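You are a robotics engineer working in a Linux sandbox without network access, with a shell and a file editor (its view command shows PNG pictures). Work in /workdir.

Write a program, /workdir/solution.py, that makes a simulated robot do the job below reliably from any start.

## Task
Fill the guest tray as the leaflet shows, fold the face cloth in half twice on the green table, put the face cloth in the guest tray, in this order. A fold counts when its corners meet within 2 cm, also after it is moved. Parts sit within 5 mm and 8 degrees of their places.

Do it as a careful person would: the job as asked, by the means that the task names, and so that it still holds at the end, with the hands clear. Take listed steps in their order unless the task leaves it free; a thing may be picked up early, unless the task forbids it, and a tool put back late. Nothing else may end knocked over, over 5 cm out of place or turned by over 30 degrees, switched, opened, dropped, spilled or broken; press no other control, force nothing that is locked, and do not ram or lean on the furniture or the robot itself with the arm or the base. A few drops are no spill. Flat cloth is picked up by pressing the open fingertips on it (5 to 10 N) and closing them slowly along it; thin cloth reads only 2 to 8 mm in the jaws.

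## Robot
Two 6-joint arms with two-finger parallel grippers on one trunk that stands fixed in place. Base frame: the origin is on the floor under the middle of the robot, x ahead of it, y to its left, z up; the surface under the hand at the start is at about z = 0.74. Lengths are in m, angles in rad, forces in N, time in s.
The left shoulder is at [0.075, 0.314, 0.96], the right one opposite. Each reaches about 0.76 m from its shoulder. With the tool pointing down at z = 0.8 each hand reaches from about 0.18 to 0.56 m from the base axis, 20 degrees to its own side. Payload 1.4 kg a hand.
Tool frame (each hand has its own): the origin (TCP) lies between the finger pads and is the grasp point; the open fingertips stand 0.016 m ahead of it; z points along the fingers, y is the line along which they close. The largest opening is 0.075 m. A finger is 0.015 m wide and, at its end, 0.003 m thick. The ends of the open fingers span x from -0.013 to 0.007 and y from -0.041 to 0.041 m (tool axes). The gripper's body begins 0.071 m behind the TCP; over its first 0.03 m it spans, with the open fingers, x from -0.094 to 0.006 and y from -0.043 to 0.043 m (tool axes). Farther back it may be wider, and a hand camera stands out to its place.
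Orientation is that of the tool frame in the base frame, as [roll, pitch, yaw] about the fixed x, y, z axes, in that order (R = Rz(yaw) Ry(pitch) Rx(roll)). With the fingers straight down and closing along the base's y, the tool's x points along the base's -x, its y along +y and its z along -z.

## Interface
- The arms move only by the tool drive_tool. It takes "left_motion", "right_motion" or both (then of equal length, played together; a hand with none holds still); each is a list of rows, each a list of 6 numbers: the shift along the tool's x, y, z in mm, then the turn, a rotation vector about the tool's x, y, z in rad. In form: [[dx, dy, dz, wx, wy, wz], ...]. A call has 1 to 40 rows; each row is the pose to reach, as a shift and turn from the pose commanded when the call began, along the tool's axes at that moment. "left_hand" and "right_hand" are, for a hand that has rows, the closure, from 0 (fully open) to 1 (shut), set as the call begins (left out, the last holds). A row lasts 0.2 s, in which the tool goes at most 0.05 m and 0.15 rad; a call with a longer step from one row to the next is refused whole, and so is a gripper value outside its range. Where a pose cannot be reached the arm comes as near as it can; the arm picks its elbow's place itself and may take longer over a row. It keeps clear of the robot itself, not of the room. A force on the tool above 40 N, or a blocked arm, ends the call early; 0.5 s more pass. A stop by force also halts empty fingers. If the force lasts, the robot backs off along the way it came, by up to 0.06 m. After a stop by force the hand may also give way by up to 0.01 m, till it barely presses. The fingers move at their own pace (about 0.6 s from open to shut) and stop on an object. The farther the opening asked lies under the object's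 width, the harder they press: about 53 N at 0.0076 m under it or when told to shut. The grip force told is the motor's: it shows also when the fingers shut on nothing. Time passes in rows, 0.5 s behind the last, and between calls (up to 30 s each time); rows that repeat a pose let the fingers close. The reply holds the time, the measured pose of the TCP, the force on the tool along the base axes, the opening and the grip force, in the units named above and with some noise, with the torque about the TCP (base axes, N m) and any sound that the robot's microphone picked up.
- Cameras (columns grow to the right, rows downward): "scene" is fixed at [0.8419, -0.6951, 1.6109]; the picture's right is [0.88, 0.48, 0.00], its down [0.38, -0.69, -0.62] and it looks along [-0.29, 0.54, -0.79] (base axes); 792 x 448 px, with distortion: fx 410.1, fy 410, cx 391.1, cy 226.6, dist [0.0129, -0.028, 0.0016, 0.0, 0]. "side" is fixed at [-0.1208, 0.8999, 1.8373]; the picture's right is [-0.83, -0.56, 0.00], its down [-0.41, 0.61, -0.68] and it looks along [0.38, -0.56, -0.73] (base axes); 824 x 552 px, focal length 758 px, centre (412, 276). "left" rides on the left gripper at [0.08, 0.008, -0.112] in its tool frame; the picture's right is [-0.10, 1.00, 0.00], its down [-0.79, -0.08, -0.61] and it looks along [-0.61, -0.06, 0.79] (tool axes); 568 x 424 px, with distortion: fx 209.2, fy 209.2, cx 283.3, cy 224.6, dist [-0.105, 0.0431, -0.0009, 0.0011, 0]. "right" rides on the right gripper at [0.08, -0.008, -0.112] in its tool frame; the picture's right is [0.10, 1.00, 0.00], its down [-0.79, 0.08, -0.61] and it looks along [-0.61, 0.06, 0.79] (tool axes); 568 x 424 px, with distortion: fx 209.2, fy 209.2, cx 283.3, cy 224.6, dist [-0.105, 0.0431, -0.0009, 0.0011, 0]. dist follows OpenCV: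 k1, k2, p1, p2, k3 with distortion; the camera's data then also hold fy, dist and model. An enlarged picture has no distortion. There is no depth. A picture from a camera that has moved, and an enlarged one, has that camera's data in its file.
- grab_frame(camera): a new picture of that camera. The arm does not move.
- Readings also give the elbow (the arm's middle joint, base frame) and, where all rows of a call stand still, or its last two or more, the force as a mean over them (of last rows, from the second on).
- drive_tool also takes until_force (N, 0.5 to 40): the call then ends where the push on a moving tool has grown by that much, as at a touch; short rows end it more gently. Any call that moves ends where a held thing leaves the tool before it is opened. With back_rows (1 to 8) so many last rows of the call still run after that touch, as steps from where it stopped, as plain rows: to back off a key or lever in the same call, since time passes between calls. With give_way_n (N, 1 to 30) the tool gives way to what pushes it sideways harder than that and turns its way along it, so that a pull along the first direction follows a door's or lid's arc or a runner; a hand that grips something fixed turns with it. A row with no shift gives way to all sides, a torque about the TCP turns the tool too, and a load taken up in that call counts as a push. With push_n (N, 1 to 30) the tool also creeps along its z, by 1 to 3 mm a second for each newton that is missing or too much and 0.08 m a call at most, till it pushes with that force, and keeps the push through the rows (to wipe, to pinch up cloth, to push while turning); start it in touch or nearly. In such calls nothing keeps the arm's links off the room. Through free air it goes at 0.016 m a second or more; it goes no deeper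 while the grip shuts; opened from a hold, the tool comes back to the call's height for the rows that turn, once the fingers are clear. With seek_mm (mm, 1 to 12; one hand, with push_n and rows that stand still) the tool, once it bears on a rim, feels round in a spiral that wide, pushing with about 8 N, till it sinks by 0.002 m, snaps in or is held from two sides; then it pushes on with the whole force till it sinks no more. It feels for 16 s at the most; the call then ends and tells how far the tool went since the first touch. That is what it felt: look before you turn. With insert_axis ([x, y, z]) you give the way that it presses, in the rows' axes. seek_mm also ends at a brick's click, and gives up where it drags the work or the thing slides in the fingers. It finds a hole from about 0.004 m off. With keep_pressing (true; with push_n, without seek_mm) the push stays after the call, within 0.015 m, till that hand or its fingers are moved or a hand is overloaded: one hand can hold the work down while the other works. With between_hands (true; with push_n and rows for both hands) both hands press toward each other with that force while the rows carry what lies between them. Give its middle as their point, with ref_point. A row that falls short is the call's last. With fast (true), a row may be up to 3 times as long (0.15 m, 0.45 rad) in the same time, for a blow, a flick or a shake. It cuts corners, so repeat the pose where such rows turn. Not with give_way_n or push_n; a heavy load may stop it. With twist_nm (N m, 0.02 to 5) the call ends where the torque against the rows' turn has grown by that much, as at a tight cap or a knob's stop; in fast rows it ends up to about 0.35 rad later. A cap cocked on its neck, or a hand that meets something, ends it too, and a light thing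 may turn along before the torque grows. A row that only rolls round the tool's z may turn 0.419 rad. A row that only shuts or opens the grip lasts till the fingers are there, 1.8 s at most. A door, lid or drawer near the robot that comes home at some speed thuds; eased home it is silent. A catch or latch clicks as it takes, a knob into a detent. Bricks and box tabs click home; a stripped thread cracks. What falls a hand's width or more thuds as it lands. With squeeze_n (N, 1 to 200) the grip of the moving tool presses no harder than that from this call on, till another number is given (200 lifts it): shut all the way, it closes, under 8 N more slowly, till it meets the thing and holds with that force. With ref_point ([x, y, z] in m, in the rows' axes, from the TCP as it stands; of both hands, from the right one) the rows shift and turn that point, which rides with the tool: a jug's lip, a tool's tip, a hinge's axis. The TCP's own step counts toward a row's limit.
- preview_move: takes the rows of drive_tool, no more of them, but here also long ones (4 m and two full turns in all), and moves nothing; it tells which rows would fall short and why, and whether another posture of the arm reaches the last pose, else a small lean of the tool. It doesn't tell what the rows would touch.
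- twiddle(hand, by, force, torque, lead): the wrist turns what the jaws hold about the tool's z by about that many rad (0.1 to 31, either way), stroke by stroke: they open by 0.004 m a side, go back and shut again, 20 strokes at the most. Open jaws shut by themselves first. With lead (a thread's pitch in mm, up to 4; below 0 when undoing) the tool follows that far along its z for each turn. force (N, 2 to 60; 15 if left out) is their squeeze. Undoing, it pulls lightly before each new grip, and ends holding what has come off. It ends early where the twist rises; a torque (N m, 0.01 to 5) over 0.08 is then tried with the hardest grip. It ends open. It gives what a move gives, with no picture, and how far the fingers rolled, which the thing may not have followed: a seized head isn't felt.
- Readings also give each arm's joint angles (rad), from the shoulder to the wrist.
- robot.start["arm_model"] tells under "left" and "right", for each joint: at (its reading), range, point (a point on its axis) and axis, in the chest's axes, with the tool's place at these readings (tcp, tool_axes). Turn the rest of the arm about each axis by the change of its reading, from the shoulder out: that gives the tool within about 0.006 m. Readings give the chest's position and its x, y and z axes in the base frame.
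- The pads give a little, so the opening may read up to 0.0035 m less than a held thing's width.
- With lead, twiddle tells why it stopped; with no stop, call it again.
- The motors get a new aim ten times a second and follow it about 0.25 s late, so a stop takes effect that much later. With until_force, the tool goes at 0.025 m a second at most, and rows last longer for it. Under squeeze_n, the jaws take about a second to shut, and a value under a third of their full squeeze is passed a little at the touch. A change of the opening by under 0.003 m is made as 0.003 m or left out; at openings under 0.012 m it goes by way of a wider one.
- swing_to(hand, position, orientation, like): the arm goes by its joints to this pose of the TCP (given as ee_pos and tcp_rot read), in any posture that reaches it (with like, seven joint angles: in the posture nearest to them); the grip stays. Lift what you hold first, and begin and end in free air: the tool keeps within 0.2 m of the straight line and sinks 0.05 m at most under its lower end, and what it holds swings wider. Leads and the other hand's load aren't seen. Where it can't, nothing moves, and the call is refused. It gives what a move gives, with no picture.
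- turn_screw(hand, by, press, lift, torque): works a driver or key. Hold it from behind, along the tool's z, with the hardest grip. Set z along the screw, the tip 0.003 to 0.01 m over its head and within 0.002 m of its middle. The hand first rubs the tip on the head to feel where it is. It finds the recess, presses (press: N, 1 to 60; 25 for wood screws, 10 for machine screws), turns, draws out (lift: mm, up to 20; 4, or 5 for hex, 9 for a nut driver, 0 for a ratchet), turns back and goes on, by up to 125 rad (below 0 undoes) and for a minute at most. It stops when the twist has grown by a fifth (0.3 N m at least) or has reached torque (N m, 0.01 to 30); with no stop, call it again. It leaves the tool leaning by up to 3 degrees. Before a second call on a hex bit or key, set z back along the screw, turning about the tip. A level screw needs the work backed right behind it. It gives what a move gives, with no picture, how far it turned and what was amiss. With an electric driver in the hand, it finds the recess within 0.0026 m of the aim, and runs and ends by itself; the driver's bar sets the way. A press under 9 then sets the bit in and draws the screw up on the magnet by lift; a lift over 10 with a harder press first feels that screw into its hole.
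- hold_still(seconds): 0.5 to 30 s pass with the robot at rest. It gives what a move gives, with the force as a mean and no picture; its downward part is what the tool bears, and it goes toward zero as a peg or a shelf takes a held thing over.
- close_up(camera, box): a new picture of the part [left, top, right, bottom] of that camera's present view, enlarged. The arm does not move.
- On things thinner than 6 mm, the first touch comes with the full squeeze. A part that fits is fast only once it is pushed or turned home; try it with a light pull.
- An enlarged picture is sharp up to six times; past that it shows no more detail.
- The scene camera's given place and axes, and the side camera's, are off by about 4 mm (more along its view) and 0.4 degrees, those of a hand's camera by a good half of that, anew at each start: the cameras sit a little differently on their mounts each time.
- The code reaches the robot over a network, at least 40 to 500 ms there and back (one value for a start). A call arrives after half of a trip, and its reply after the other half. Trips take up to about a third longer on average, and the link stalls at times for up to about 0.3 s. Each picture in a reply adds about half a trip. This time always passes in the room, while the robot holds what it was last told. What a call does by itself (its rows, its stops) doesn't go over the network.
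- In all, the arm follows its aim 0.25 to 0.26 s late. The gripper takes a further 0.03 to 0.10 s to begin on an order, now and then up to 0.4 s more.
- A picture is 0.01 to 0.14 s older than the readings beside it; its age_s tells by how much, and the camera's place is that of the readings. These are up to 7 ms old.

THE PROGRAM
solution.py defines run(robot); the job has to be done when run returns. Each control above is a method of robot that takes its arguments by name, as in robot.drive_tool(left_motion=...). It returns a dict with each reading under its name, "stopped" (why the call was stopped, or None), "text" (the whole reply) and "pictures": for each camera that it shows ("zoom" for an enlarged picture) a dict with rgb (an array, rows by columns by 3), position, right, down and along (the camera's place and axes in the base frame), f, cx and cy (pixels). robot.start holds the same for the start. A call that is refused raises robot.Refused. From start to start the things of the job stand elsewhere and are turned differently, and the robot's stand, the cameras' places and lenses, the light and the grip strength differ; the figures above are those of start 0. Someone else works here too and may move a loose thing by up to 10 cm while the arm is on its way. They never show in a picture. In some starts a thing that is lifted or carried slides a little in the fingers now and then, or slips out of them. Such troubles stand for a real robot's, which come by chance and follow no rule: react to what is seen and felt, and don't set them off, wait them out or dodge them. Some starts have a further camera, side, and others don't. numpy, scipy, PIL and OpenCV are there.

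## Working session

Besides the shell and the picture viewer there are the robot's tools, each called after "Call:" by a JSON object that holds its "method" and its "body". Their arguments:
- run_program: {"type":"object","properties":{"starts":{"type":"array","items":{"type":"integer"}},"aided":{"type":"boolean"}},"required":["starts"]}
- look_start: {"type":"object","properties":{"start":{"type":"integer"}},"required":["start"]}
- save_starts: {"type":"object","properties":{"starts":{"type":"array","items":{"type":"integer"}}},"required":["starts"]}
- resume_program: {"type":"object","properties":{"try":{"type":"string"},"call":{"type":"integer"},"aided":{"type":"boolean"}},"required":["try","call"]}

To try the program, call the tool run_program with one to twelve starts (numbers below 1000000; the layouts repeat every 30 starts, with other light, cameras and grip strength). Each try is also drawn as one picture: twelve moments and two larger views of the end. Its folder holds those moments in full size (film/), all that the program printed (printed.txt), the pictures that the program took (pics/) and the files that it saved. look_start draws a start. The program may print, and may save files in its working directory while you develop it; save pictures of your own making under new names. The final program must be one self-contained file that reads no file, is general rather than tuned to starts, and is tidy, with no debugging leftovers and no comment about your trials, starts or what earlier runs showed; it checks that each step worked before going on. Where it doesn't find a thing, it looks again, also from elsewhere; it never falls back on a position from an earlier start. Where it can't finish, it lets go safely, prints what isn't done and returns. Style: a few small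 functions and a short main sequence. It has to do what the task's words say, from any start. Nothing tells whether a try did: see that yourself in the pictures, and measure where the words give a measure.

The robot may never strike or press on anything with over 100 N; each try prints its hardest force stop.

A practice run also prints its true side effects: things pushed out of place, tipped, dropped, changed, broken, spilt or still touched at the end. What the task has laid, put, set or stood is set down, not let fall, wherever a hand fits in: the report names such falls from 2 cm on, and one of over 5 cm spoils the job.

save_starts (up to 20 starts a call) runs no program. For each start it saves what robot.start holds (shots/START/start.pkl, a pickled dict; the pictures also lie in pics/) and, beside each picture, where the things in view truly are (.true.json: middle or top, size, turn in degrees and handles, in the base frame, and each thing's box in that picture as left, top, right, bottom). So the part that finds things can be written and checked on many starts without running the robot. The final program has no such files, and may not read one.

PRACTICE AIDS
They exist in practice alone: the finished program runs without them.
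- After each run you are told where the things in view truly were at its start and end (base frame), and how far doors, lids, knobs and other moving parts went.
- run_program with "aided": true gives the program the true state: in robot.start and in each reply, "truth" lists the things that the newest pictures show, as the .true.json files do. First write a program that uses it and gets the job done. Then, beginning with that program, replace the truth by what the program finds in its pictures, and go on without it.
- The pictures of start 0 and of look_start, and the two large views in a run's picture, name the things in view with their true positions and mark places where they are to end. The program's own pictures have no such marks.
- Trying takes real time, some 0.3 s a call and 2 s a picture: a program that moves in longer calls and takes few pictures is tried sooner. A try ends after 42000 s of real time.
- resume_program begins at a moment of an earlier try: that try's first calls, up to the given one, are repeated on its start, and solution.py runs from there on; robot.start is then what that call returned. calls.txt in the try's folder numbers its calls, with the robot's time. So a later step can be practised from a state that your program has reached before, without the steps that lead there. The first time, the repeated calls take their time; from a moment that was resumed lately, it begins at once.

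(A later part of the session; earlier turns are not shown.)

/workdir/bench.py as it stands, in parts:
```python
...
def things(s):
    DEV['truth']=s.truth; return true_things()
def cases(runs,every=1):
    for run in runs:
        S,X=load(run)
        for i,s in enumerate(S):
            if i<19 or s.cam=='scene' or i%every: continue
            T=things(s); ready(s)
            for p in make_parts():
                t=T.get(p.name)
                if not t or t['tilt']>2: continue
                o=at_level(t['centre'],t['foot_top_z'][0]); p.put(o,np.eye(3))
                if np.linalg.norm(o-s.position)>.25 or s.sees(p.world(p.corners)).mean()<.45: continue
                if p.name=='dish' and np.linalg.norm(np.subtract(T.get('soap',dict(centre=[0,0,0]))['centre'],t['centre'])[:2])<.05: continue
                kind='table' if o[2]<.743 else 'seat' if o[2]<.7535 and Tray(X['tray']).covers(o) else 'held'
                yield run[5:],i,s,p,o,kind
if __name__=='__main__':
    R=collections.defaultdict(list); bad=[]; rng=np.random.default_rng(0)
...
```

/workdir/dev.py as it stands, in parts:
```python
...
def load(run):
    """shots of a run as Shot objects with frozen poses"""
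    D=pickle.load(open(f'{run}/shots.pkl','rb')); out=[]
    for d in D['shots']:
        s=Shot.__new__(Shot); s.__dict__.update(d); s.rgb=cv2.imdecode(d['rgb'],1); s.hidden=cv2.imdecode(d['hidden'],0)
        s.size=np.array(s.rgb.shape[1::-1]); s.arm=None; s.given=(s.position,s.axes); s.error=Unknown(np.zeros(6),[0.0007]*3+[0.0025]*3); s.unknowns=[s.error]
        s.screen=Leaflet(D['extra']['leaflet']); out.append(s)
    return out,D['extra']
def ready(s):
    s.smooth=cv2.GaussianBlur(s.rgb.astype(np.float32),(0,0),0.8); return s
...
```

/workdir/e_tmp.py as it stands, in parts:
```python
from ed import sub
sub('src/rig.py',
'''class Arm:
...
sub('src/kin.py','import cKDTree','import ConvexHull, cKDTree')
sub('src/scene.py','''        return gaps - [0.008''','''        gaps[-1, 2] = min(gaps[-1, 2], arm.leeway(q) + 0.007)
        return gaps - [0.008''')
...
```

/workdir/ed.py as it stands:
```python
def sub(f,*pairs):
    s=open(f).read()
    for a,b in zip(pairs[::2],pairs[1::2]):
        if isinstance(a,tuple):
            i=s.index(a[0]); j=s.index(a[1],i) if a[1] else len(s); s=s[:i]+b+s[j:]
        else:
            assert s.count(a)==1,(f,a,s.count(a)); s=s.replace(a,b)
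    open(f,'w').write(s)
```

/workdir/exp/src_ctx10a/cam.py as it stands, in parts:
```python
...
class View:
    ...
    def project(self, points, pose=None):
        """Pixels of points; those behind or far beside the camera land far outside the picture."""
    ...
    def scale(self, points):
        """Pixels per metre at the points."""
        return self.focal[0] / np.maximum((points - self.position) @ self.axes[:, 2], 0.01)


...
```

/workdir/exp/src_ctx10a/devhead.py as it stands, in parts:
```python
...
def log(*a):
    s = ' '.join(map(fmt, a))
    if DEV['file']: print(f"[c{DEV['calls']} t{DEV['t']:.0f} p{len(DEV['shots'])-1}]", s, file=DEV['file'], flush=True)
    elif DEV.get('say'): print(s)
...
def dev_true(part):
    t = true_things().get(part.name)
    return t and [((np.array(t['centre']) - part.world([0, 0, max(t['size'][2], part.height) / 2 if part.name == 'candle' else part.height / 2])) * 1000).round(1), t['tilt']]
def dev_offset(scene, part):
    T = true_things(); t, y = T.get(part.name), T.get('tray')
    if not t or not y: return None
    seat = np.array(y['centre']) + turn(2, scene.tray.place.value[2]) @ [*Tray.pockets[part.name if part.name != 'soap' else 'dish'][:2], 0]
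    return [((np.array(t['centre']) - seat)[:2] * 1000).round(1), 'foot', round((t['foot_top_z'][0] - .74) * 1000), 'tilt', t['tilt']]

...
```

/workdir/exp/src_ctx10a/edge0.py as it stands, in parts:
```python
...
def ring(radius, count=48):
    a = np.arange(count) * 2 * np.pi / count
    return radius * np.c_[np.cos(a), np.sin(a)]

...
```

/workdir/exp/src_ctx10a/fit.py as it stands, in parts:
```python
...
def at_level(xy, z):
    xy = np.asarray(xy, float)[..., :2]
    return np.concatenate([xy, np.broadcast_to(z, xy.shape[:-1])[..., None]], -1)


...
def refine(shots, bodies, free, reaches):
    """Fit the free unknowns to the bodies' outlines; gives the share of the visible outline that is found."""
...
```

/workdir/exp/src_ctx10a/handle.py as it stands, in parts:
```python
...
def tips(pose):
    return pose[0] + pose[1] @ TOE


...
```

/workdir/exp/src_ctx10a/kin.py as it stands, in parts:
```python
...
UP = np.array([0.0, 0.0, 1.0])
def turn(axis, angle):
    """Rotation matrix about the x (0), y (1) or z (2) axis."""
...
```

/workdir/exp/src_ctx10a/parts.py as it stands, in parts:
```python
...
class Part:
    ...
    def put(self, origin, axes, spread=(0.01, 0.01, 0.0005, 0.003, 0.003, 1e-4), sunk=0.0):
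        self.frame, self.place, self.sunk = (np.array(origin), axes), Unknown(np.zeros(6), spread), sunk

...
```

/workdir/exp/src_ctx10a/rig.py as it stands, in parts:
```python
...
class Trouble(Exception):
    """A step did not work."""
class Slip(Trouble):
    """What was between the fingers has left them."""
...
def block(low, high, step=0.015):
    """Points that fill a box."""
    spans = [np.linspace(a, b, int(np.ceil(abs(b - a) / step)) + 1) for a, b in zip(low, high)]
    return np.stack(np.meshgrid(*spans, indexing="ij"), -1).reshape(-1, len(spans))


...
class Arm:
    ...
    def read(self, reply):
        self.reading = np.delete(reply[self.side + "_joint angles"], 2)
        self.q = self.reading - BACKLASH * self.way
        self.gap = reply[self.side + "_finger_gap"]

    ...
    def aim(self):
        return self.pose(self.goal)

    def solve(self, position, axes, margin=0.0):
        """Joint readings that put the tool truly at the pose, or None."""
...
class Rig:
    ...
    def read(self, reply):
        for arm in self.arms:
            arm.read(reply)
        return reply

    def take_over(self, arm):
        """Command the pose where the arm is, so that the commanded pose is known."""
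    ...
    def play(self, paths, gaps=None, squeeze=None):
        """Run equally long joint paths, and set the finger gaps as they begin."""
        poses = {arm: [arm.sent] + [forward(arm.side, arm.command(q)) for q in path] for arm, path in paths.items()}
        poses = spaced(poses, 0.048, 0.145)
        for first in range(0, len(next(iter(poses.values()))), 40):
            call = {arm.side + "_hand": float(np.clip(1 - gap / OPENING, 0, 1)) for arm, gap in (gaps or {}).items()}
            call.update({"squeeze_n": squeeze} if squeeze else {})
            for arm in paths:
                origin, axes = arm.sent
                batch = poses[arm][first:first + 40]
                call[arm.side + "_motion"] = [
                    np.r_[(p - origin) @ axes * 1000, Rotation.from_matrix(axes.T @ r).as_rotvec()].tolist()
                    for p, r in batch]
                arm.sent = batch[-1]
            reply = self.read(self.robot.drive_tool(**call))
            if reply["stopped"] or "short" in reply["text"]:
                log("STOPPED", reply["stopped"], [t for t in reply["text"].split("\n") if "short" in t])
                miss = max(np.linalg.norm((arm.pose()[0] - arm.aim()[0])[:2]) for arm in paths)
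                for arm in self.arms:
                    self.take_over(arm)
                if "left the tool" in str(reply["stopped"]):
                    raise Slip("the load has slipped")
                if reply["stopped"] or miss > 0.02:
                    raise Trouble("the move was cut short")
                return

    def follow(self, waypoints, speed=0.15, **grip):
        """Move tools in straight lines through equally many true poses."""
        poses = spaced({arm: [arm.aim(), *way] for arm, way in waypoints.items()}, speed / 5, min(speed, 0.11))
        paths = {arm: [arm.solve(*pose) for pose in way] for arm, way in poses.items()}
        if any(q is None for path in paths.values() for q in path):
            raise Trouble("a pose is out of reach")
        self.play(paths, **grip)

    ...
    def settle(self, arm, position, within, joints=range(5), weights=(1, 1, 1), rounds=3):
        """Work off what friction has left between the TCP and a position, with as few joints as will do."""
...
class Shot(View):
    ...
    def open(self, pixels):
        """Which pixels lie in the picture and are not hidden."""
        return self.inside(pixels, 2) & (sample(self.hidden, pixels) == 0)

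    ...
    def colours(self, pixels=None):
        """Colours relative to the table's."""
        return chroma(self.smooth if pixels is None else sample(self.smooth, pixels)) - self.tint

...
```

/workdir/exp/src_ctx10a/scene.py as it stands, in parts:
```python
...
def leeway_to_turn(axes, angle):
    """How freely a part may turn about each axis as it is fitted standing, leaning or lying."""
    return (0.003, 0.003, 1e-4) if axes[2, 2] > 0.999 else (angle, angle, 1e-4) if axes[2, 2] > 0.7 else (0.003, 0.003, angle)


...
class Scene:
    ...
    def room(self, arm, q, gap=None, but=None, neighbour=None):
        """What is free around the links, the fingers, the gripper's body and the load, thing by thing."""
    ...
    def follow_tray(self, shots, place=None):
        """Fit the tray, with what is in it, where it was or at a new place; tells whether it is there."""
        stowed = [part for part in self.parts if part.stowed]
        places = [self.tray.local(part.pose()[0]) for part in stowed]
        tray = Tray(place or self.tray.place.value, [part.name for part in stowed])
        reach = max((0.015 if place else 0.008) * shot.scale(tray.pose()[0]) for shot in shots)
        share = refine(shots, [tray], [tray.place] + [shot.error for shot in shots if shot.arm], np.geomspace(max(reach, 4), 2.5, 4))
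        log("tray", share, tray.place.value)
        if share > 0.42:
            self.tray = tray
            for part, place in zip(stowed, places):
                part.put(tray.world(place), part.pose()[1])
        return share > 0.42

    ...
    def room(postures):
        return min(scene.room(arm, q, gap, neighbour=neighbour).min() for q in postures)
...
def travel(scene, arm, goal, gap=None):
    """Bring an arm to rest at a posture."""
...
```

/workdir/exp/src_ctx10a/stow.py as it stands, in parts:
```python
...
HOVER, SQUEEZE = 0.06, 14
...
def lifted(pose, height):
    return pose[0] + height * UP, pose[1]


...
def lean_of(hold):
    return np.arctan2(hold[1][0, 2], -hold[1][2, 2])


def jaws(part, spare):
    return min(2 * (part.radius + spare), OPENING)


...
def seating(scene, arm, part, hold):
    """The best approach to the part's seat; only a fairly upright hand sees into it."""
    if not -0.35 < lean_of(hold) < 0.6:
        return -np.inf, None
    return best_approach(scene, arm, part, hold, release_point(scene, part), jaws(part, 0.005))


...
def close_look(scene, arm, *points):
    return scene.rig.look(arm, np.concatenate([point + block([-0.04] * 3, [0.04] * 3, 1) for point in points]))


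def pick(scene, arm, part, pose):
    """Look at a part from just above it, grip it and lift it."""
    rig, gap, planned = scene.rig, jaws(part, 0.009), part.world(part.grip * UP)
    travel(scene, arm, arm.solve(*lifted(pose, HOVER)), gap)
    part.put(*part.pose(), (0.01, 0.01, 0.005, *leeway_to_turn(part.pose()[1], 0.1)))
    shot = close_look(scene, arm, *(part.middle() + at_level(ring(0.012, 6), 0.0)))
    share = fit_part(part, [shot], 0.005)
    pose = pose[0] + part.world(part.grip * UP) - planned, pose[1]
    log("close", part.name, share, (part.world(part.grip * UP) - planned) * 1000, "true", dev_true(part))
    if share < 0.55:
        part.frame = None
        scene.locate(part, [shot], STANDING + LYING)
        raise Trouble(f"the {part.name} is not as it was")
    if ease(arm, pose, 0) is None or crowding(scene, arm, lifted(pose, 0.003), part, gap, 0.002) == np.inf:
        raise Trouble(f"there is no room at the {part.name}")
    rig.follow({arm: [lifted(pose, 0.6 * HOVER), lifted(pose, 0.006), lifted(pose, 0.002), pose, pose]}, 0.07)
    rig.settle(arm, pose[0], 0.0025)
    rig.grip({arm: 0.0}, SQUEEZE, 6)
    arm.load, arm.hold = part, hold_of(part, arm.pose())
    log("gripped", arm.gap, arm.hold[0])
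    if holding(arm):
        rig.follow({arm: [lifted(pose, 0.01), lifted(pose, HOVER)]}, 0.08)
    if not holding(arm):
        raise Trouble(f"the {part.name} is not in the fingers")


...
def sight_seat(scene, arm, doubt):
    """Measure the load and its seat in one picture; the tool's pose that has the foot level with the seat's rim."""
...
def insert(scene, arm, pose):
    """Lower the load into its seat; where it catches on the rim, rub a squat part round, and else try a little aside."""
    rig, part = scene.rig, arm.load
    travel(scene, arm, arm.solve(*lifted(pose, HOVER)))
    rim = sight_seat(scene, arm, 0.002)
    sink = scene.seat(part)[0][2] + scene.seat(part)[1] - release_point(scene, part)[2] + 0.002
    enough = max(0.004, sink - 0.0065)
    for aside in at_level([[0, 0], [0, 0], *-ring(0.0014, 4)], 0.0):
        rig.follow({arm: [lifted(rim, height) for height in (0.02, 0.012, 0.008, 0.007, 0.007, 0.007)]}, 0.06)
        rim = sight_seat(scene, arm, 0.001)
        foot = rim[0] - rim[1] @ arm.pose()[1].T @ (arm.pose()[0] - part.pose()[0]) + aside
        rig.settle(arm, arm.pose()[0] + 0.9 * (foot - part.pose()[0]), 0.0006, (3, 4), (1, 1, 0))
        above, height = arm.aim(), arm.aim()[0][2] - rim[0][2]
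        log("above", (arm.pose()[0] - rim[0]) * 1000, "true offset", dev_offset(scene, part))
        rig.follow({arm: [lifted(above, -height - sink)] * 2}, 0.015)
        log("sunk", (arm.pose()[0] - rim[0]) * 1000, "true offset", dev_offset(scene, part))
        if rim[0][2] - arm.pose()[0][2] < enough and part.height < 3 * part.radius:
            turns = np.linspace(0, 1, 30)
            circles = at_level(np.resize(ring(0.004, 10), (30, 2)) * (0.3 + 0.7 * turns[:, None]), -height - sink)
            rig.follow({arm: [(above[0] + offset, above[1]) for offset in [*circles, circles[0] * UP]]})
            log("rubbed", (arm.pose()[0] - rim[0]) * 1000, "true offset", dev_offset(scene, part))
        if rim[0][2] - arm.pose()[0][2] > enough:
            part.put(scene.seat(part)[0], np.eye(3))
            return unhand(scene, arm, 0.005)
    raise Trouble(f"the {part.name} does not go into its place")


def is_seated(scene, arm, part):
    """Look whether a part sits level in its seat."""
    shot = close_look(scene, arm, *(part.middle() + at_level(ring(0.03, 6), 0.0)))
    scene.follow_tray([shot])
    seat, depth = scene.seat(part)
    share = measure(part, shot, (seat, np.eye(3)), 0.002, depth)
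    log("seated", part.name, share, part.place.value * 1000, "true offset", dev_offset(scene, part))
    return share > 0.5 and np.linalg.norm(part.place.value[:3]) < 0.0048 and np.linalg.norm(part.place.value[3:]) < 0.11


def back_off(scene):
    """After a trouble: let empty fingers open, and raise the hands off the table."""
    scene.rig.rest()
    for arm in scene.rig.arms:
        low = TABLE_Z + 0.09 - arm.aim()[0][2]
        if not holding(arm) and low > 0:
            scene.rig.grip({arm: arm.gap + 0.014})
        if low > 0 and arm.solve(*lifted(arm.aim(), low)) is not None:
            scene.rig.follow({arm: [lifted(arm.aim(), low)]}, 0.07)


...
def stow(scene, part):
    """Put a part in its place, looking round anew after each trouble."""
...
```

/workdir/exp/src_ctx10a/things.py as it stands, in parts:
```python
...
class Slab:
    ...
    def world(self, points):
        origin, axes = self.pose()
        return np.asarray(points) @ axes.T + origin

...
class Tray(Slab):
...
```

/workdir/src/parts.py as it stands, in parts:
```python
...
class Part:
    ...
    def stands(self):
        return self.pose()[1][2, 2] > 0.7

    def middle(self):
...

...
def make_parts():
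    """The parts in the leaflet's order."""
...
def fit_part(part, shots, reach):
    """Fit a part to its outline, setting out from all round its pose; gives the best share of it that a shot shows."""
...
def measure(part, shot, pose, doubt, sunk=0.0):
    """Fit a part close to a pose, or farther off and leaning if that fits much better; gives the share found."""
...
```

View /workdir/v/s.png

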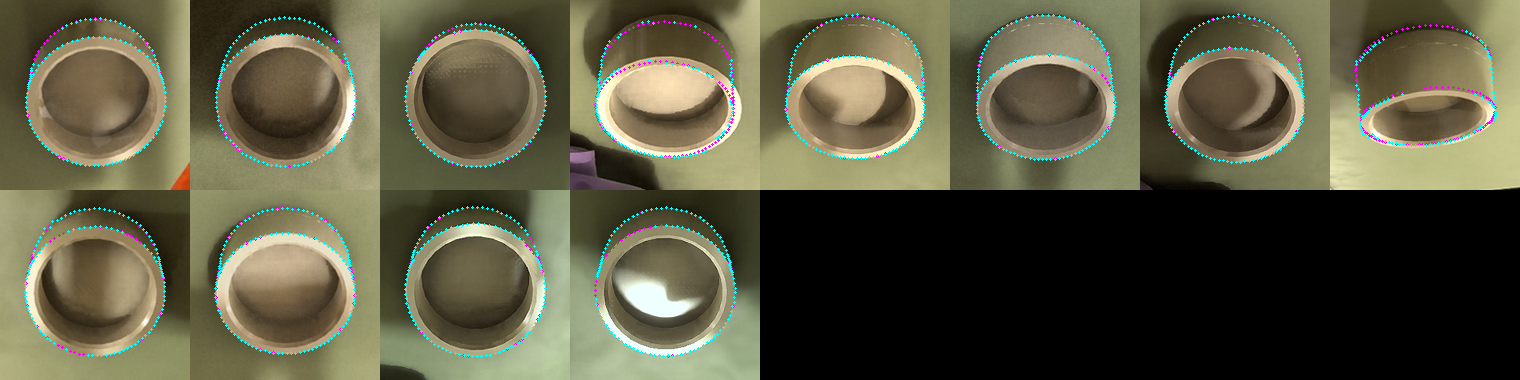

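```bash
cd /workdir && sed -n 1,147p src/fit.py; sed -n 1,83p src/things.py
```

```text
# ------------------------------------------------------- colours and outlines

def chroma(rgb):
    """Log ratios of red and of blue to green, and log brightness."""
    logs = np.log(np.asarray(rgb, np.float32) + 6)
    return np.stack([logs[..., 0] - logs[..., 1], logs[..., 2] - logs[..., 1], logs[..., 1]], -1)


def table_tint(shot, known):
    """The table's colour in a picture: the commonest one ahead of the robot, or the one nearest to the known."""
    pixels = block((0, 0), shot.size - 1, 6)
    ground = shot.on_level(pixels, TABLE_Z)
    ahead = shot.open(pixels) & (np.abs(ground[:, 0] - 0.58) < 0.3) & (np.abs(ground[:, 1]) < 0.45)
    colours = chroma(sample(shot.smooth, pixels[ahead]))
    colours = colours[(colours[:, 2] > 4.0) & (colours[:, 2] < 5.5)]
    if known is None:
        counts, a, b = np.histogram2d(colours[:, 0], colours[:, 1], 80, [[-0.7, 0.2], [-0.8, 0.3]])
        greenness = ramp(-a[:-1, None] - b[None, :-1], 0.1, 0.3)
        i, j = np.unravel_index((ndimage.gaussian_filter(counts, 2) * greenness).argmax(), counts.shape)
        known = np.array([a[i], b[j], 5.0], np.float32)
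    near = colours[(np.abs(colours[:, 0] - known[0]) < 0.05) & (np.abs(colours[:, 1] - known[1]) < 0.1)]
    return np.median(near, 0) if len(near) > 100 else known


def first(pair):
    return pair[0]


def ramp(x, zero, one):
    return np.clip((x - zero) / (one - zero), 0, 1)


def band(x, a, b, c, d):
    return ramp(x, a, b) * ramp(x, d, c)


def is_table(c):
    return ramp(c[..., 0] + 0.3 * np.maximum(c[..., 1], -0.1), 0.13, 0.07) * ramp(np.abs(c[..., 1]), 0.32, 0.22)


def is_wood(c):
    return ramp(c[..., 0], 0.14, 0.24) * ramp(c[..., 0], 0.75, 0.6) * ramp(c[..., 1], 0.05, -0.05)


def is_cloth(c):
    return ramp(c[..., 0], 0.04, 0.12) * ramp(c[..., 0], 0.7, 0.55) * ramp(c[..., 1], 0.28, 0.4)


def oblong(x, y):
    return np.array([[x, y], [-x, y], [-x, -y], [x, -y]]) / 2


def at_level(xy, z):
    xy = np.asarray(xy, float)[..., :2]
    return np.concatenate([xy, np.broadcast_to(z, xy.shape[:-1])[..., None]], -1)


def along_loop(loop, step):
    """Evenly spaced points on a closed line, and its tangents there."""
    legs = np.roll(loop, -1, 0) - loop
    ends = np.cumsum(np.linalg.norm(legs, axis=1))
    at = np.arange(step / 2, ends[-1], step)
    i = np.searchsorted(ends, at)
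    return loop[i] + legs[i] - unit(legs[i]) * (ends[i] - at)[:, None], unit(legs[i])


def silhouette(corners, eye, step):
    """Points and anticlockwise tangents of a convex body's outline as seen from the eye."""
    sight = unit(unit(corners - eye).mean(0))
    across = np.linalg.svd(sight[None])[2][1]
    flat = (corners - eye) @ np.array([across, np.cross(across, sight), sight]).T
    hull = cv2.convexHull((1000 * flat[:, :2] / np.maximum(flat[:, 2:], 1e-3)).astype(np.float32), returnPoints=False)
    return along_loop(corners[hull[:, 0]], step)


def find_edges(shot, points, tangents, reach, score):
    """Search across an outline for edges whose inner and outer colours score; indices, pixels and normals."""
    pixels = shot.project(points)
    normals = unit(shot.project(points + 1e-4 * tangents) - pixels)[:, ::-1] * [-1, 1]
    gap = 5
    offsets = np.arange(-int(2 * reach) - gap, int(2 * reach) + gap + 1) / 2
    lines = pixels[:, None] + offsets[:, None] * normals[:, None]
    rgb, colours, free = sample(shot.smooth, lines), shot.colours(lines), shot.open(lines)
    slope = np.linalg.norm(rgb[:, gap + 1:1 - gap] - rgb[:, gap - 1:-1 - gap], axis=-1)
    peak = (slope >= ndimage.maximum_filter1d(slope, 3, axis=1)) & free[:, :-2 * gap] & free[:, 2 * gap:]
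    peak[:, [0, -1]] = False
    merit = peak * score(colours[:, :-2 * gap], colours[:, 2 * gap:]) * slope / (slope + 6)
    merit /= 1 + 0.5 * (offsets[gap:-gap] / reach) ** 2
    rows = np.flatnonzero(merit.max(1) > 0.2)
    best = merit.argmax(1)[rows]
    a, b, c = (slope[rows, best + k] for k in (-1, 0, 1))
    shift = offsets[best + gap] + 0.25 * (c - a) / np.maximum(2 * b - a - c, 1e-6)
    return rows, pixels[rows] + shift[:, None] * normals[rows], normals[rows]


class Match:
    """The edges of a body found in a shot; called, it gives how many pixels each is off the model."""

    def __init__(self, shot, body, reach):
        self.shot, self.body, self.unknowns = shot, body, shot.unknowns + [body.place]
        origin, axes = body.pose()
        found, self.expected = [], 0
        for points, tangents, score in body.outlines((shot.position - origin) @ axes):
            world = points @ axes.T + origin
            rows, pixels, normals = find_edges(shot, world, tangents @ axes.T, reach, score)
            found.append((points[rows], pixels, normals))
            self.expected += shot.open(shot.project(world)).sum()
        self.points, self.pixels, self.normals = map(np.concatenate, zip(*found))

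    def __call__(self):
        origin, axes = self.body.pose()
        return np.sum((self.shot.project(self.points @ axes.T + origin, self.shot.pose()) - self.pixels) * self.normals, 1)


def adjust(matches, free, noise):
    """One robust Gauss-Newton step of the free unknowns."""
    firsts = dict(zip(free, np.cumsum([0] + [len(u.value) for u in free])))
    slope = np.concatenate([(u.value - u.prior) / u.spread for u in free])
    curve = np.eye(len(slope))
    for match in matches:
        miss, index, columns = match(), [], []
        for u in filter(firsts.__contains__, match.unknowns):
            for i in range(len(u.value)):
                u.value[i] += 1e-6
                columns.append((match() - miss) * 1e6 * u.spread[i])
                u.value[i] -= 1e-6
                index.append(firsts[u] + i)
        if index:
            weighted = np.array(columns) / (noise ** 2 + miss ** 2) / 3
            curve[np.ix_(index, index)] += weighted @ np.array(columns).T
            slope[index] += weighted @ miss
    step = np.linalg.solve(curve, slope)
    for u in free:
        u.value -= step[firsts[u]:firsts[u] + len(u.value)] * u.spread


def refine(shots, bodies, free, reaches):
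    """Fit the free unknowns to the bodies' outlines; gives the share of the visible outline that is found."""
    for reach in reaches:
        matches = [Match(shot, body, reach) for shot in shots for body in bodies]
        for _ in range(3 if free else 0):
            adjust(matches, list(dict.fromkeys(free)), reach / 6)
        for shot in shots:
            shot.position, shot.axes = shot.pose()
    return sum(np.sum(np.abs(match()) < 1.5) for match in matches) / max(sum(m.expected for m in matches), 12)


# -------------------------------------------------------- table, tray, leaflet

class Slab:
    """Something that stands level, at x, y and a turn."""

    def __init__(self, place):
        self.place = Unknown(place, [0.02, 0.02, 0.1])

    def pose(self):
        return at_level(self.place.value, TABLE_Z), turn(2, self.place.value[2])

    def world(self, points):
        origin, axes = self.pose()
        return np.asarray(points) @ axes.T + origin

    def local(self, points):
        origin, axes = self.pose()
        return (points - origin) @ axes


def box_distance(points, low, high):
    out = np.maximum(np.subtract(low, points), points - high)
    return np.linalg.norm(np.maximum(out, 0), axis=-1) + np.minimum(out.max(-1), 0)


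class Table(Slab):
    size = np.array([0.7, 0.9])

    def outlines(self, eye):
        return [(*along_loop(at_level(oblong(*self.size), -0.001), 0.012),
                 lambda inner, outer: is_table(inner) * ramp(outer[..., 0], 0.15, 0.3))]

    def inset(self, points):
        """How far points lie inside the table's edge."""
        return -box_distance(self.local(at_level(points, TABLE_Z))[..., :2], -self.size / 2, self.size / 2)


class Tray(Slab):
    size, height, deck, floor, bay = np.array([0.216, 0.32]), 0.026, 0.018, 0.006, (0.0, -0.052)
    pockets = {"dish": (-0.06, 0.1, 0.029), "pot": (0.02, 0.124, 0.021),
               "candle": (0.074, 0.082, 0.0185), "balm": (0.008, 0.068, 0.009)}
    corners = np.concatenate([at_level(oblong(*size), 0.0), at_level(oblong(*size), height - 0.0004)])

    def __init__(self, place, filled=()):
        super().__init__(place)
        self.filled = filled

    def covers(self, points, margin=0.0):
        return box_distance(self.local(points)[..., :2], -self.size / 2, self.size / 2) < margin

    def rim(self, name):
        x, y, radius = self.pockets[name]
        return at_level(ring(radius) + [x, y], self.deck)

    def outlines(self, eye):
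        def sunk(inner, outer):
            return is_wood(outer) * ramp(outer[..., 2] - inner[..., 2], 0.03, 0.2) * ramp(inner[..., 0], 0.14, 0.24)
        return [(*silhouette(self.corners, eye, 0.006), lambda inner, outer: is_wood(inner) * is_table(outer)),
                *[(*along_loop(self.rim(name), 0.003), sunk) for name in self.pockets if name not in self.filled]]

    def clearance(self, points):
        """Distance to the rim and to the deck with the pockets."""
        p = self.local(points)
        x, y = self.size / 2
        mirrored = np.concatenate([np.abs(p[..., :2]), p[..., 2:]], -1)
        return np.minimum.reduce([box_distance(mirrored, (x - 0.008, -y, -1), (x, y, self.height)),
                                  box_distance(mirrored, (-x, y - 0.008, -1), (x, y, self.height)),
                                  box_distance(p, (-x, 0.048, -1), (x, y, self.deck))])


class Leaflet(Slab):
    sheet = np.array([[-0.096, -0.21, 0], [-0.096, 0.21, 0], [0.04, 0.21, 0.265], [0.04, -0.21, 0.265]])

    def corners(self):
        return self.world(np.r_[along_loop(self.sheet, 0.05)[0], self.sheet, [[0.096, -0.21, 0], [0.096, 0.21, 0]]])

    def clearance(self, points):
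        x, y, z = np.moveaxis(self.local(points), -1, 0)
        return np.maximum.reduce([np.abs(y) - 0.21, z - 0.265, x - 0.096, 0.457 * z - 0.89 * (x + 0.096)])
```

```bash
cd /workdir && cat > /tmp/t.py <<'E'
exec(open('/workdir/bench.py').read().split("if __name__")[0])
for run,i in (('runs/064_start17',23),('runs/064_start6',21)):
    S,X=load(run); s=S[i]; ready(s); t=things(s)['dish']; p=make_parts()[0]; o=at_level(t['centre'],t['foot_top_z'][0]); R=[]
    for d in block([-.012,-.012,-.008],[.012,.012,.008],.004):
        p.put(o,np.eye(3),(.01,.01,.005,.003,.003,1e-4)); p.place.value[:3]=d; w=.005*s.scale(p.middle())
        refine([s],[p],[p.place],np.geomspace(w,2.5,2+int(np.log2(w/2.5)))); R.append((refine([s],[p],[],(2,)),p.place.value[:3].copy(),d))
    R.sort(key=first,reverse=True); print(run,len(R),sum(r[0]>R[0][0]-.1 for r in R),R[0][0],(R[0][1]*1000).round(1),[(r[2]*1000).round().astype(int).tolist() for r in R if r[0]>R[0][0]-.1][:40])
    p.place.value[:3]=R[0][1]; print(s.colours(s.project(p.world(at_level(ring(.026,8),.022)))).round(2).tolist())
E
python3 /tmp/t.py
```

```text
runs/064_start17 245 20 0.972027972027972 [-8.6 -8.  -0.2] [[-12, -12, 0], [-12, -12, 4], [-12, -8, -4], [-12, -8, 0], [-12, -8, 4], [-12, -4, 0], [-8, -12, 0], [-8, -12, 4], [-8, -8, -4], [-8, -8, 0], [-8, -8, 4], [-8, -4, -8], [-8, -4, -4], [-8, -4, 0], [-4, -8, -4], [-4, -4, -8], [-4, -4, -4], [-12, -12, 8], [-12, -8, 8], [-4, 0, -8]]
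[[-0.019999999552965164, 0.30000001192092896, 0.4099999964237213], [-0.019999999552965164, 0.18000000715255737, 0.4099999964237213], [-0.019999999552965164, 0.1899999976158142, 0.4099999964237213], [-0.019999999552965164, 0.20999999344348907, 0.4099999964237213], [0.10999999940395355, 0.10999999940395355, 0.12999999523162842], [0.10999999940395355, 0.07000000029802322, 0.0], [0.07000000029802322, 0.14000000059604645, 0.3199999928474426], [-0.019999999552965164, 0.2199999988079071, 0.4099999964237213]]
runs/064_start6 245 24 0.9444444444444444 [ 6.2 -1.1  6.9] [[4, -4, 8], [4, 0, 8], [8, -4, 8], [8, 0, 8], [8, 4, 8], [12, -4, 4], [12, 0, 4], [-4, -4, 8], [-4, 0, 8], [-4, 4, 8], [0, -8, 8], [0, -4, 8], [0, 0, 4], [0, 0, 8], [0, 4, 8], [4, -4, 4], [4, 0, 4], [4, 4, 8], [8, -4, 4], [8, 0, 4], [8, 4, 4], [12, -4, 0], [12, 0, 0], [12, 4, 4]]
[[0.10999999940395355, 0.07000000029802322, 0.029999999329447746], [0.07999999821186066, 0.10999999940395355, 0.23999999463558197], [0.029999999329447746, 0.17000000178813934, 0.3700000047683716], [0.11999999731779099, 0.10000000149011612, 0.03999999910593033], [0.11999999731779099, 0.07999999821186066, 0.029999999329447746], [0.11999999731779099, 0.10999999940395355, 0.03999999910593033], [0.10000000149011612, 0.11999999731779099, 0.1899999976158142], [0.07999999821186066, 0.11999999731779099, 0.27000001072883606]]
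```

```bash
cd /workdir && grep -h "STOPPED" runs/06[0-4]_*/log.txt runs/059*/log.txt | sed 's/^[^]]*] //' | sed -E 's/[0-9]+\.?[0-9]*/N/g' | sort | uniq -c | sort -rn | cut -c1-330 | head; grep -h "STOPPED.*short" runs/0[56]*/log.txt | cut -c1-260 | tail -5; python3 - <<'E'
import re,glob,numpy as np
v=[float(m) for f in glob.glob('runs/06[0-4]_*/log.txt') for m in re.findall(r'\] tray (\S+)',open(f).read())]
print(len(v),np.percentile(v,[1,5,10,25,50,75]).round(2))
E
```

```text
     19 STOPPED stopped in row N (left hand): the held thing left the tool; the commanded pose is now the measured one []
     15 STOPPED stopped in row N (right hand): the held thing left the tool; the commanded pose is now the measured one []
      3 STOPPED stopped in row N (left hand): the force on the tool passed its limit at N N (the readings are from after the stop); the commanded pose is now the measured one []
      3 STOPPED None [right hand out of reach, approached as far as the arm can: row N (row N: the arm can't take that pose from this posture; short by N m and N rad)]
      3 STOPPED None [left hand out of reach, approached as far as the arm can: row N (row N: the arm can't take that pose from this posture; short by N m and N rad)]
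      2 STOPPED stopped in row N (right hand): the force on the tool passed its limit at N N (the readings are from after the stop); the commanded pose is now the measured one []
      1 STOPPED None [right hand out of reach, approached as far as the arm can: row N (row N: the arm is stretched; short by N m and N rad)]
      1 STOPPED None [right hand out of reach, approached as far as the arm can: row N (row N: joint N at its end (N is at the shoulder); short by N m and N rad)]
      1 STOPPED None [left hand out of reach, approached as far as the arm can: row N (row N: the arm would meet the robot's body; short by N m and N rad)]
[c1115 t2203 p290] STOPPED None [left hand out of reach, approached as far as the arm can: row 7 (row 7: the arm can't take that pose from this posture; short by 0.003 m and 0.017 rad)]
[c288 t599 p70] STOPPED None [right hand out of reach, approached as far as the arm can: row 1 (row 1: the arm can't take that pose from this posture; short by 0.0 m and 0.052 rad)]
[c464 t1025 p100] STOPPED None [left hand out of reach, approached as far as the arm can: row 1 (row 1: the arm can't take that pose from this posture; short by 0.0 m and 0.052 rad)]
[c688 t1434 p166] STOPPED None [right hand out of reach, approached as far as the arm can: row 1 (row 1: the arm can't take that pose from this posture; short by 0.022 m and 0.035 rad)]
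[c746 t1561 p178] STOPPED None [left hand out of reach, approached as far as the arm can: row 1 (row 1: the arm can't take that pose from this posture; short by 0.0 m and 0.052 rad)]Traceback (most recent call last):
  File "<stdin>", line 2, in <module>
ValueError: could not convert string to float: 'shares'
```

```bash
cd /workdir && head -20 src/kin.py; python3 - <<'E'
import re,glob,numpy as np
v=[float(m) for f in glob.glob('runs/06[0-4]_*/log.txt') for m in re.findall(r'\] tray (0\.\d+)',open(f).read())]
print(len(v),np.percentile(v,[1,5,10,25,50,75]).round(2))
import collections
D=collections.defaultdict(list)
for f in glob.glob('runs/06[0-4]_*/log.txt')+glob.glob('runs/059*/log.txt'):
    for m in re.finditer(r'gripped [^\n]*\n(?:[^\n]*>>[^\n]*\n)*[^\n]*load (\w+) (\S+) (\[.*?\]) true (.*)',open(f).read()):
        try: D[m[1]].append((eval(m[3])[2],eval(m[4])[0][2]))
        except Exception: pass
for k,v in D.items(): print(k,len(v),np.percentile(v,[0,5,50,95,100],axis=0).T.round(1).tolist())
E
```

```text
import contextlib
import itertools

import cv2
import numpy as np
from scipy import ndimage, optimize
from scipy.linalg import block_diag
from scipy.spatial import ConvexHull, cKDTree
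from scipy.spatial.transform import Rotation, Slerp

# ---------------------------------------------------------------- kinematics

TABLE_Z = 0.74
SIDES = {"left": 1, "right": -1}
BASE_X, BASE_Y, SHOULDER_Z, SHOULDER_OUT = 0.06, 0.3, 0.96, 0.02
UPPER_ARM, FOREARM, FOREARM_BEND, WRIST = 0.264, np.hypot(0.245, 0.06), np.arctan2(0.06, 0.245), 0.074
WRIST_TO_TCP = np.array([0.044, 0.0, 0.1663])
TOOL_AT_REST = np.array([[0.0, 0, 1], [0, 1, 0], [-1, 0, 0]])
UP = np.array([0.0, 0.0, 1.0])

762 [0.02 0.48 0.66 0.76 0.81 0.85]
dish 24 [[-6.3, -2.1, -0.1, 3.6, 8.4], [-5.2, -4.2, -1.4, -0.2, 1.4]]
soap 20 [[-2.6, -2.0, -0.5, 0.8, 0.9], [-3.6, -2.3, -1.0, 0.0, 0.9]]
pot 24 [[-0.9, -0.5, 0.5, 2.7, 7.1], [-5.5, -3.5, -1.2, 1.0, 3.6]]
candle 17 [[-12.9, -4.3, -0.2, 1.0, 1.5], [-0.1, 0.3, 1.5, 3.0, 3.2]]
balm 19 [[-1.2, -1.0, 0.1, 1.1, 2.5], [-2.2, -1.7, -0.7, 0.1, 0.3]]
```

```bash
cd /workdir && python3 - <<'E'
from ed import sub
sub('src/kin.py','import itertools\n','import itertools\nimport re\n')
sub('src/rig.py',
('            if reply["stopped"] or "short" in reply["text"]:','    def follow('),
'''            misses = [float(miss) for miss in re.findall(r"short by ([\\d.]+) m", reply["text"])]
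            if reply["stopped"] or misses:
                log("STOPPED", reply["stopped"], [t for t in reply["text"].split("\\n") if "short" in t])
                for arm in self.arms:
                    self.take_over(arm)
                if "left the tool" in str(reply["stopped"]):
                    raise Slip("the load has slipped")
                if reply["stopped"] or max(misses) > 0.012:
                    raise Trouble("the move was cut short")
                return

''')
sub('src/scene.py',
('        tray = Tray(place or self.tray.place.value,','        if share > 0.42:'),
'''        reach = max((0.015 if place else 0.008) * shot.scale(self.tray.pose()[0]) for shot in shots)
        errors, best = [shot.error for shot in shots if shot.arm], (-1, None)
        for shift in at_level([[0, 0], *ring(0.012, 6)], 0.0):
            if best[0] < 0.6:
                tray = Tray(shift + (place or self.tray.place.value), [part.name for part in stowed])
                best = max(best, (refine(shots, [tray], [tray.place] + errors, np.geomspace(max(reach, 4), 3, 3)), tray), key=first)
        tray = best[1]
        share = refine(shots, [tray], [tray.place] + errors, (2.5,))
        log("tray", share, tray.place.value)
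''')
sub('src/stow.py',
('    """The best approach to the part\'s seat; only','        return -np.inf, None\n    return best_approach'),
'''    """The best approach to the part's seat, for a hand that is upright enough to see into it and leaves the foot free."""
    if not -0.35 < lean_of(hold) < 0.6 or tips(hold)[2] < part.grip - part.bite - 0.0045:
''',
('def pick(scene','    if share < 0.55:'),
'''def sight_part(scene, arm, part):
    """Measure a loose part from close by, setting out from all round where it should be; gives the share found."""
    shot = close_look(scene, arm, *(part.middle() + at_level(ring(0.012, 6), 0.0)))
    (origin, axes), best = part.pose(), (-1, None)
    for shift in [np.zeros(3), 0.007 * UP, *at_level(ring(0.011, 6), 0.0), -0.007 * UP]:
        if best[0] < 0.8:
            part.put(origin + shift, axes, (0.01, 0.01, 0.005, *leeway_to_turn(axes, 0.1)))
            best = max(best, (fit_part(part, [shot], 0.005), part.pose()), key=first)
    part.put(*best[1])
    return best[0]


def pick(scene, arm, part, pose):
    """Look at a part from just above it, grip it and lift it."""
    rig, gap, planned = scene.rig, jaws(part, 0.009), part.world(part.grip * UP)
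    travel(scene, arm, arm.solve(*lifted(pose, HOVER)), gap)
    share = sight_part(scene, arm, part)
    pose = pose[0] + part.world(part.grip * UP) - planned, pose[1]
    log("close", part.name, share, (part.world(part.grip * UP) - planned) * 1000, "true", dev_true(part))
''',
'    rig.settle(arm, pose[0], 0.0025)\n    rig.grip','    rig.settle(arm, pose[0], 0.0025, weights=(1, 1, 1 if part.stands() else 0.25))\n    rig.grip',
'''    rim = sight_seat(scene, arm, 0.002)
''','''    rim = sight_seat(scene, arm, 0.002)
    if not seating(scene, arm, part, arm.hold)[1]:
        raise Trouble(f"the {part.name} is badly held")
''',
('def is_seated','def back_off'),
'''def is_seated(scene, arm, part):
    """Look whether a part sits level in its seat; if it does not seem to, look again from either side."""
    position, axes = arm.aim()
    pivot = scene.seat(part)[0]
    for angle, least in ((0, 0.5), (0.5, 0.65), (-0.5, 0.65)):
        q = arm.solve(pivot + turn(2, angle) @ (position - pivot), turn(2, angle) @ axes)
        if angle and (q is None or scene.room(arm, q).min() < 0.003):
            continue
        travel(scene, arm, q if angle else arm.goal)
        shot = close_look(scene, arm, *(part.middle() + at_level(ring(0.03, 6), 0.0)))
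        scene.follow_tray([shot])
        seat, depth = scene.seat(part)
        share = measure(part, shot, (seat, np.eye(3)), 0.002, depth)
        log("seated", part.name, share, part.place.value * 1000, "true offset", dev_offset(scene, part))
        if share > least and np.linalg.norm(part.place.value[:3]) < 0.0048 and np.linalg.norm(part.place.value[3:]) < 0.11:
            return True
    return False


''')
E
grep -h "seated" runs/06[0-4]_*/log.txt | awk '{print $5,$6}' | python3 -c "
import sys,collections,numpy as np
D=collections.defaultdict(list)
for l in sys.stdin: a,b=l.split(); D[a].append(float(b))
for k,v in D.items(): print(k,len(v),np.percentile(v,[0,10,50,90]).round(2))"
```

```text
dish 16 [0.04 0.76 0.83 0.96]
soap 21 [0.82 0.85 0.9  0.95]
pot 24 [0.55 0.6  0.72 0.79]
candle 17 [0.82 0.84 0.93 0.98]
balm 20 [0.   0.65 0.91 0.96]
```

```bash
cd /workdir && python3 - <<'E'
from ed import sub
sub('src/stow.py',
'''def sight_part(scene, arm, part):
    """Measure a loose part from close by, setting out from all round where it should be; gives the share found."""
    shot = close_look(scene, arm, *(part.middle() + at_level(ring(0.012, 6), 0.0)))
''','''def sight_part(part, shot):
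    """Measure a loose part in a close shot, setting out from all round where it should be; gives the share found."""
''',
'    share = sight_part(scene, arm, part)\n','    shot = close_look(scene, arm, *(part.middle() + at_level(ring(0.012, 6), 0.0)))\n    share = sight_part(part, shot)\n',
'(0.5, 0.65), (-0.5, 0.65)','(0.5, 0.6), (-0.5, 0.6)')
E
```

```text
(no output)
```

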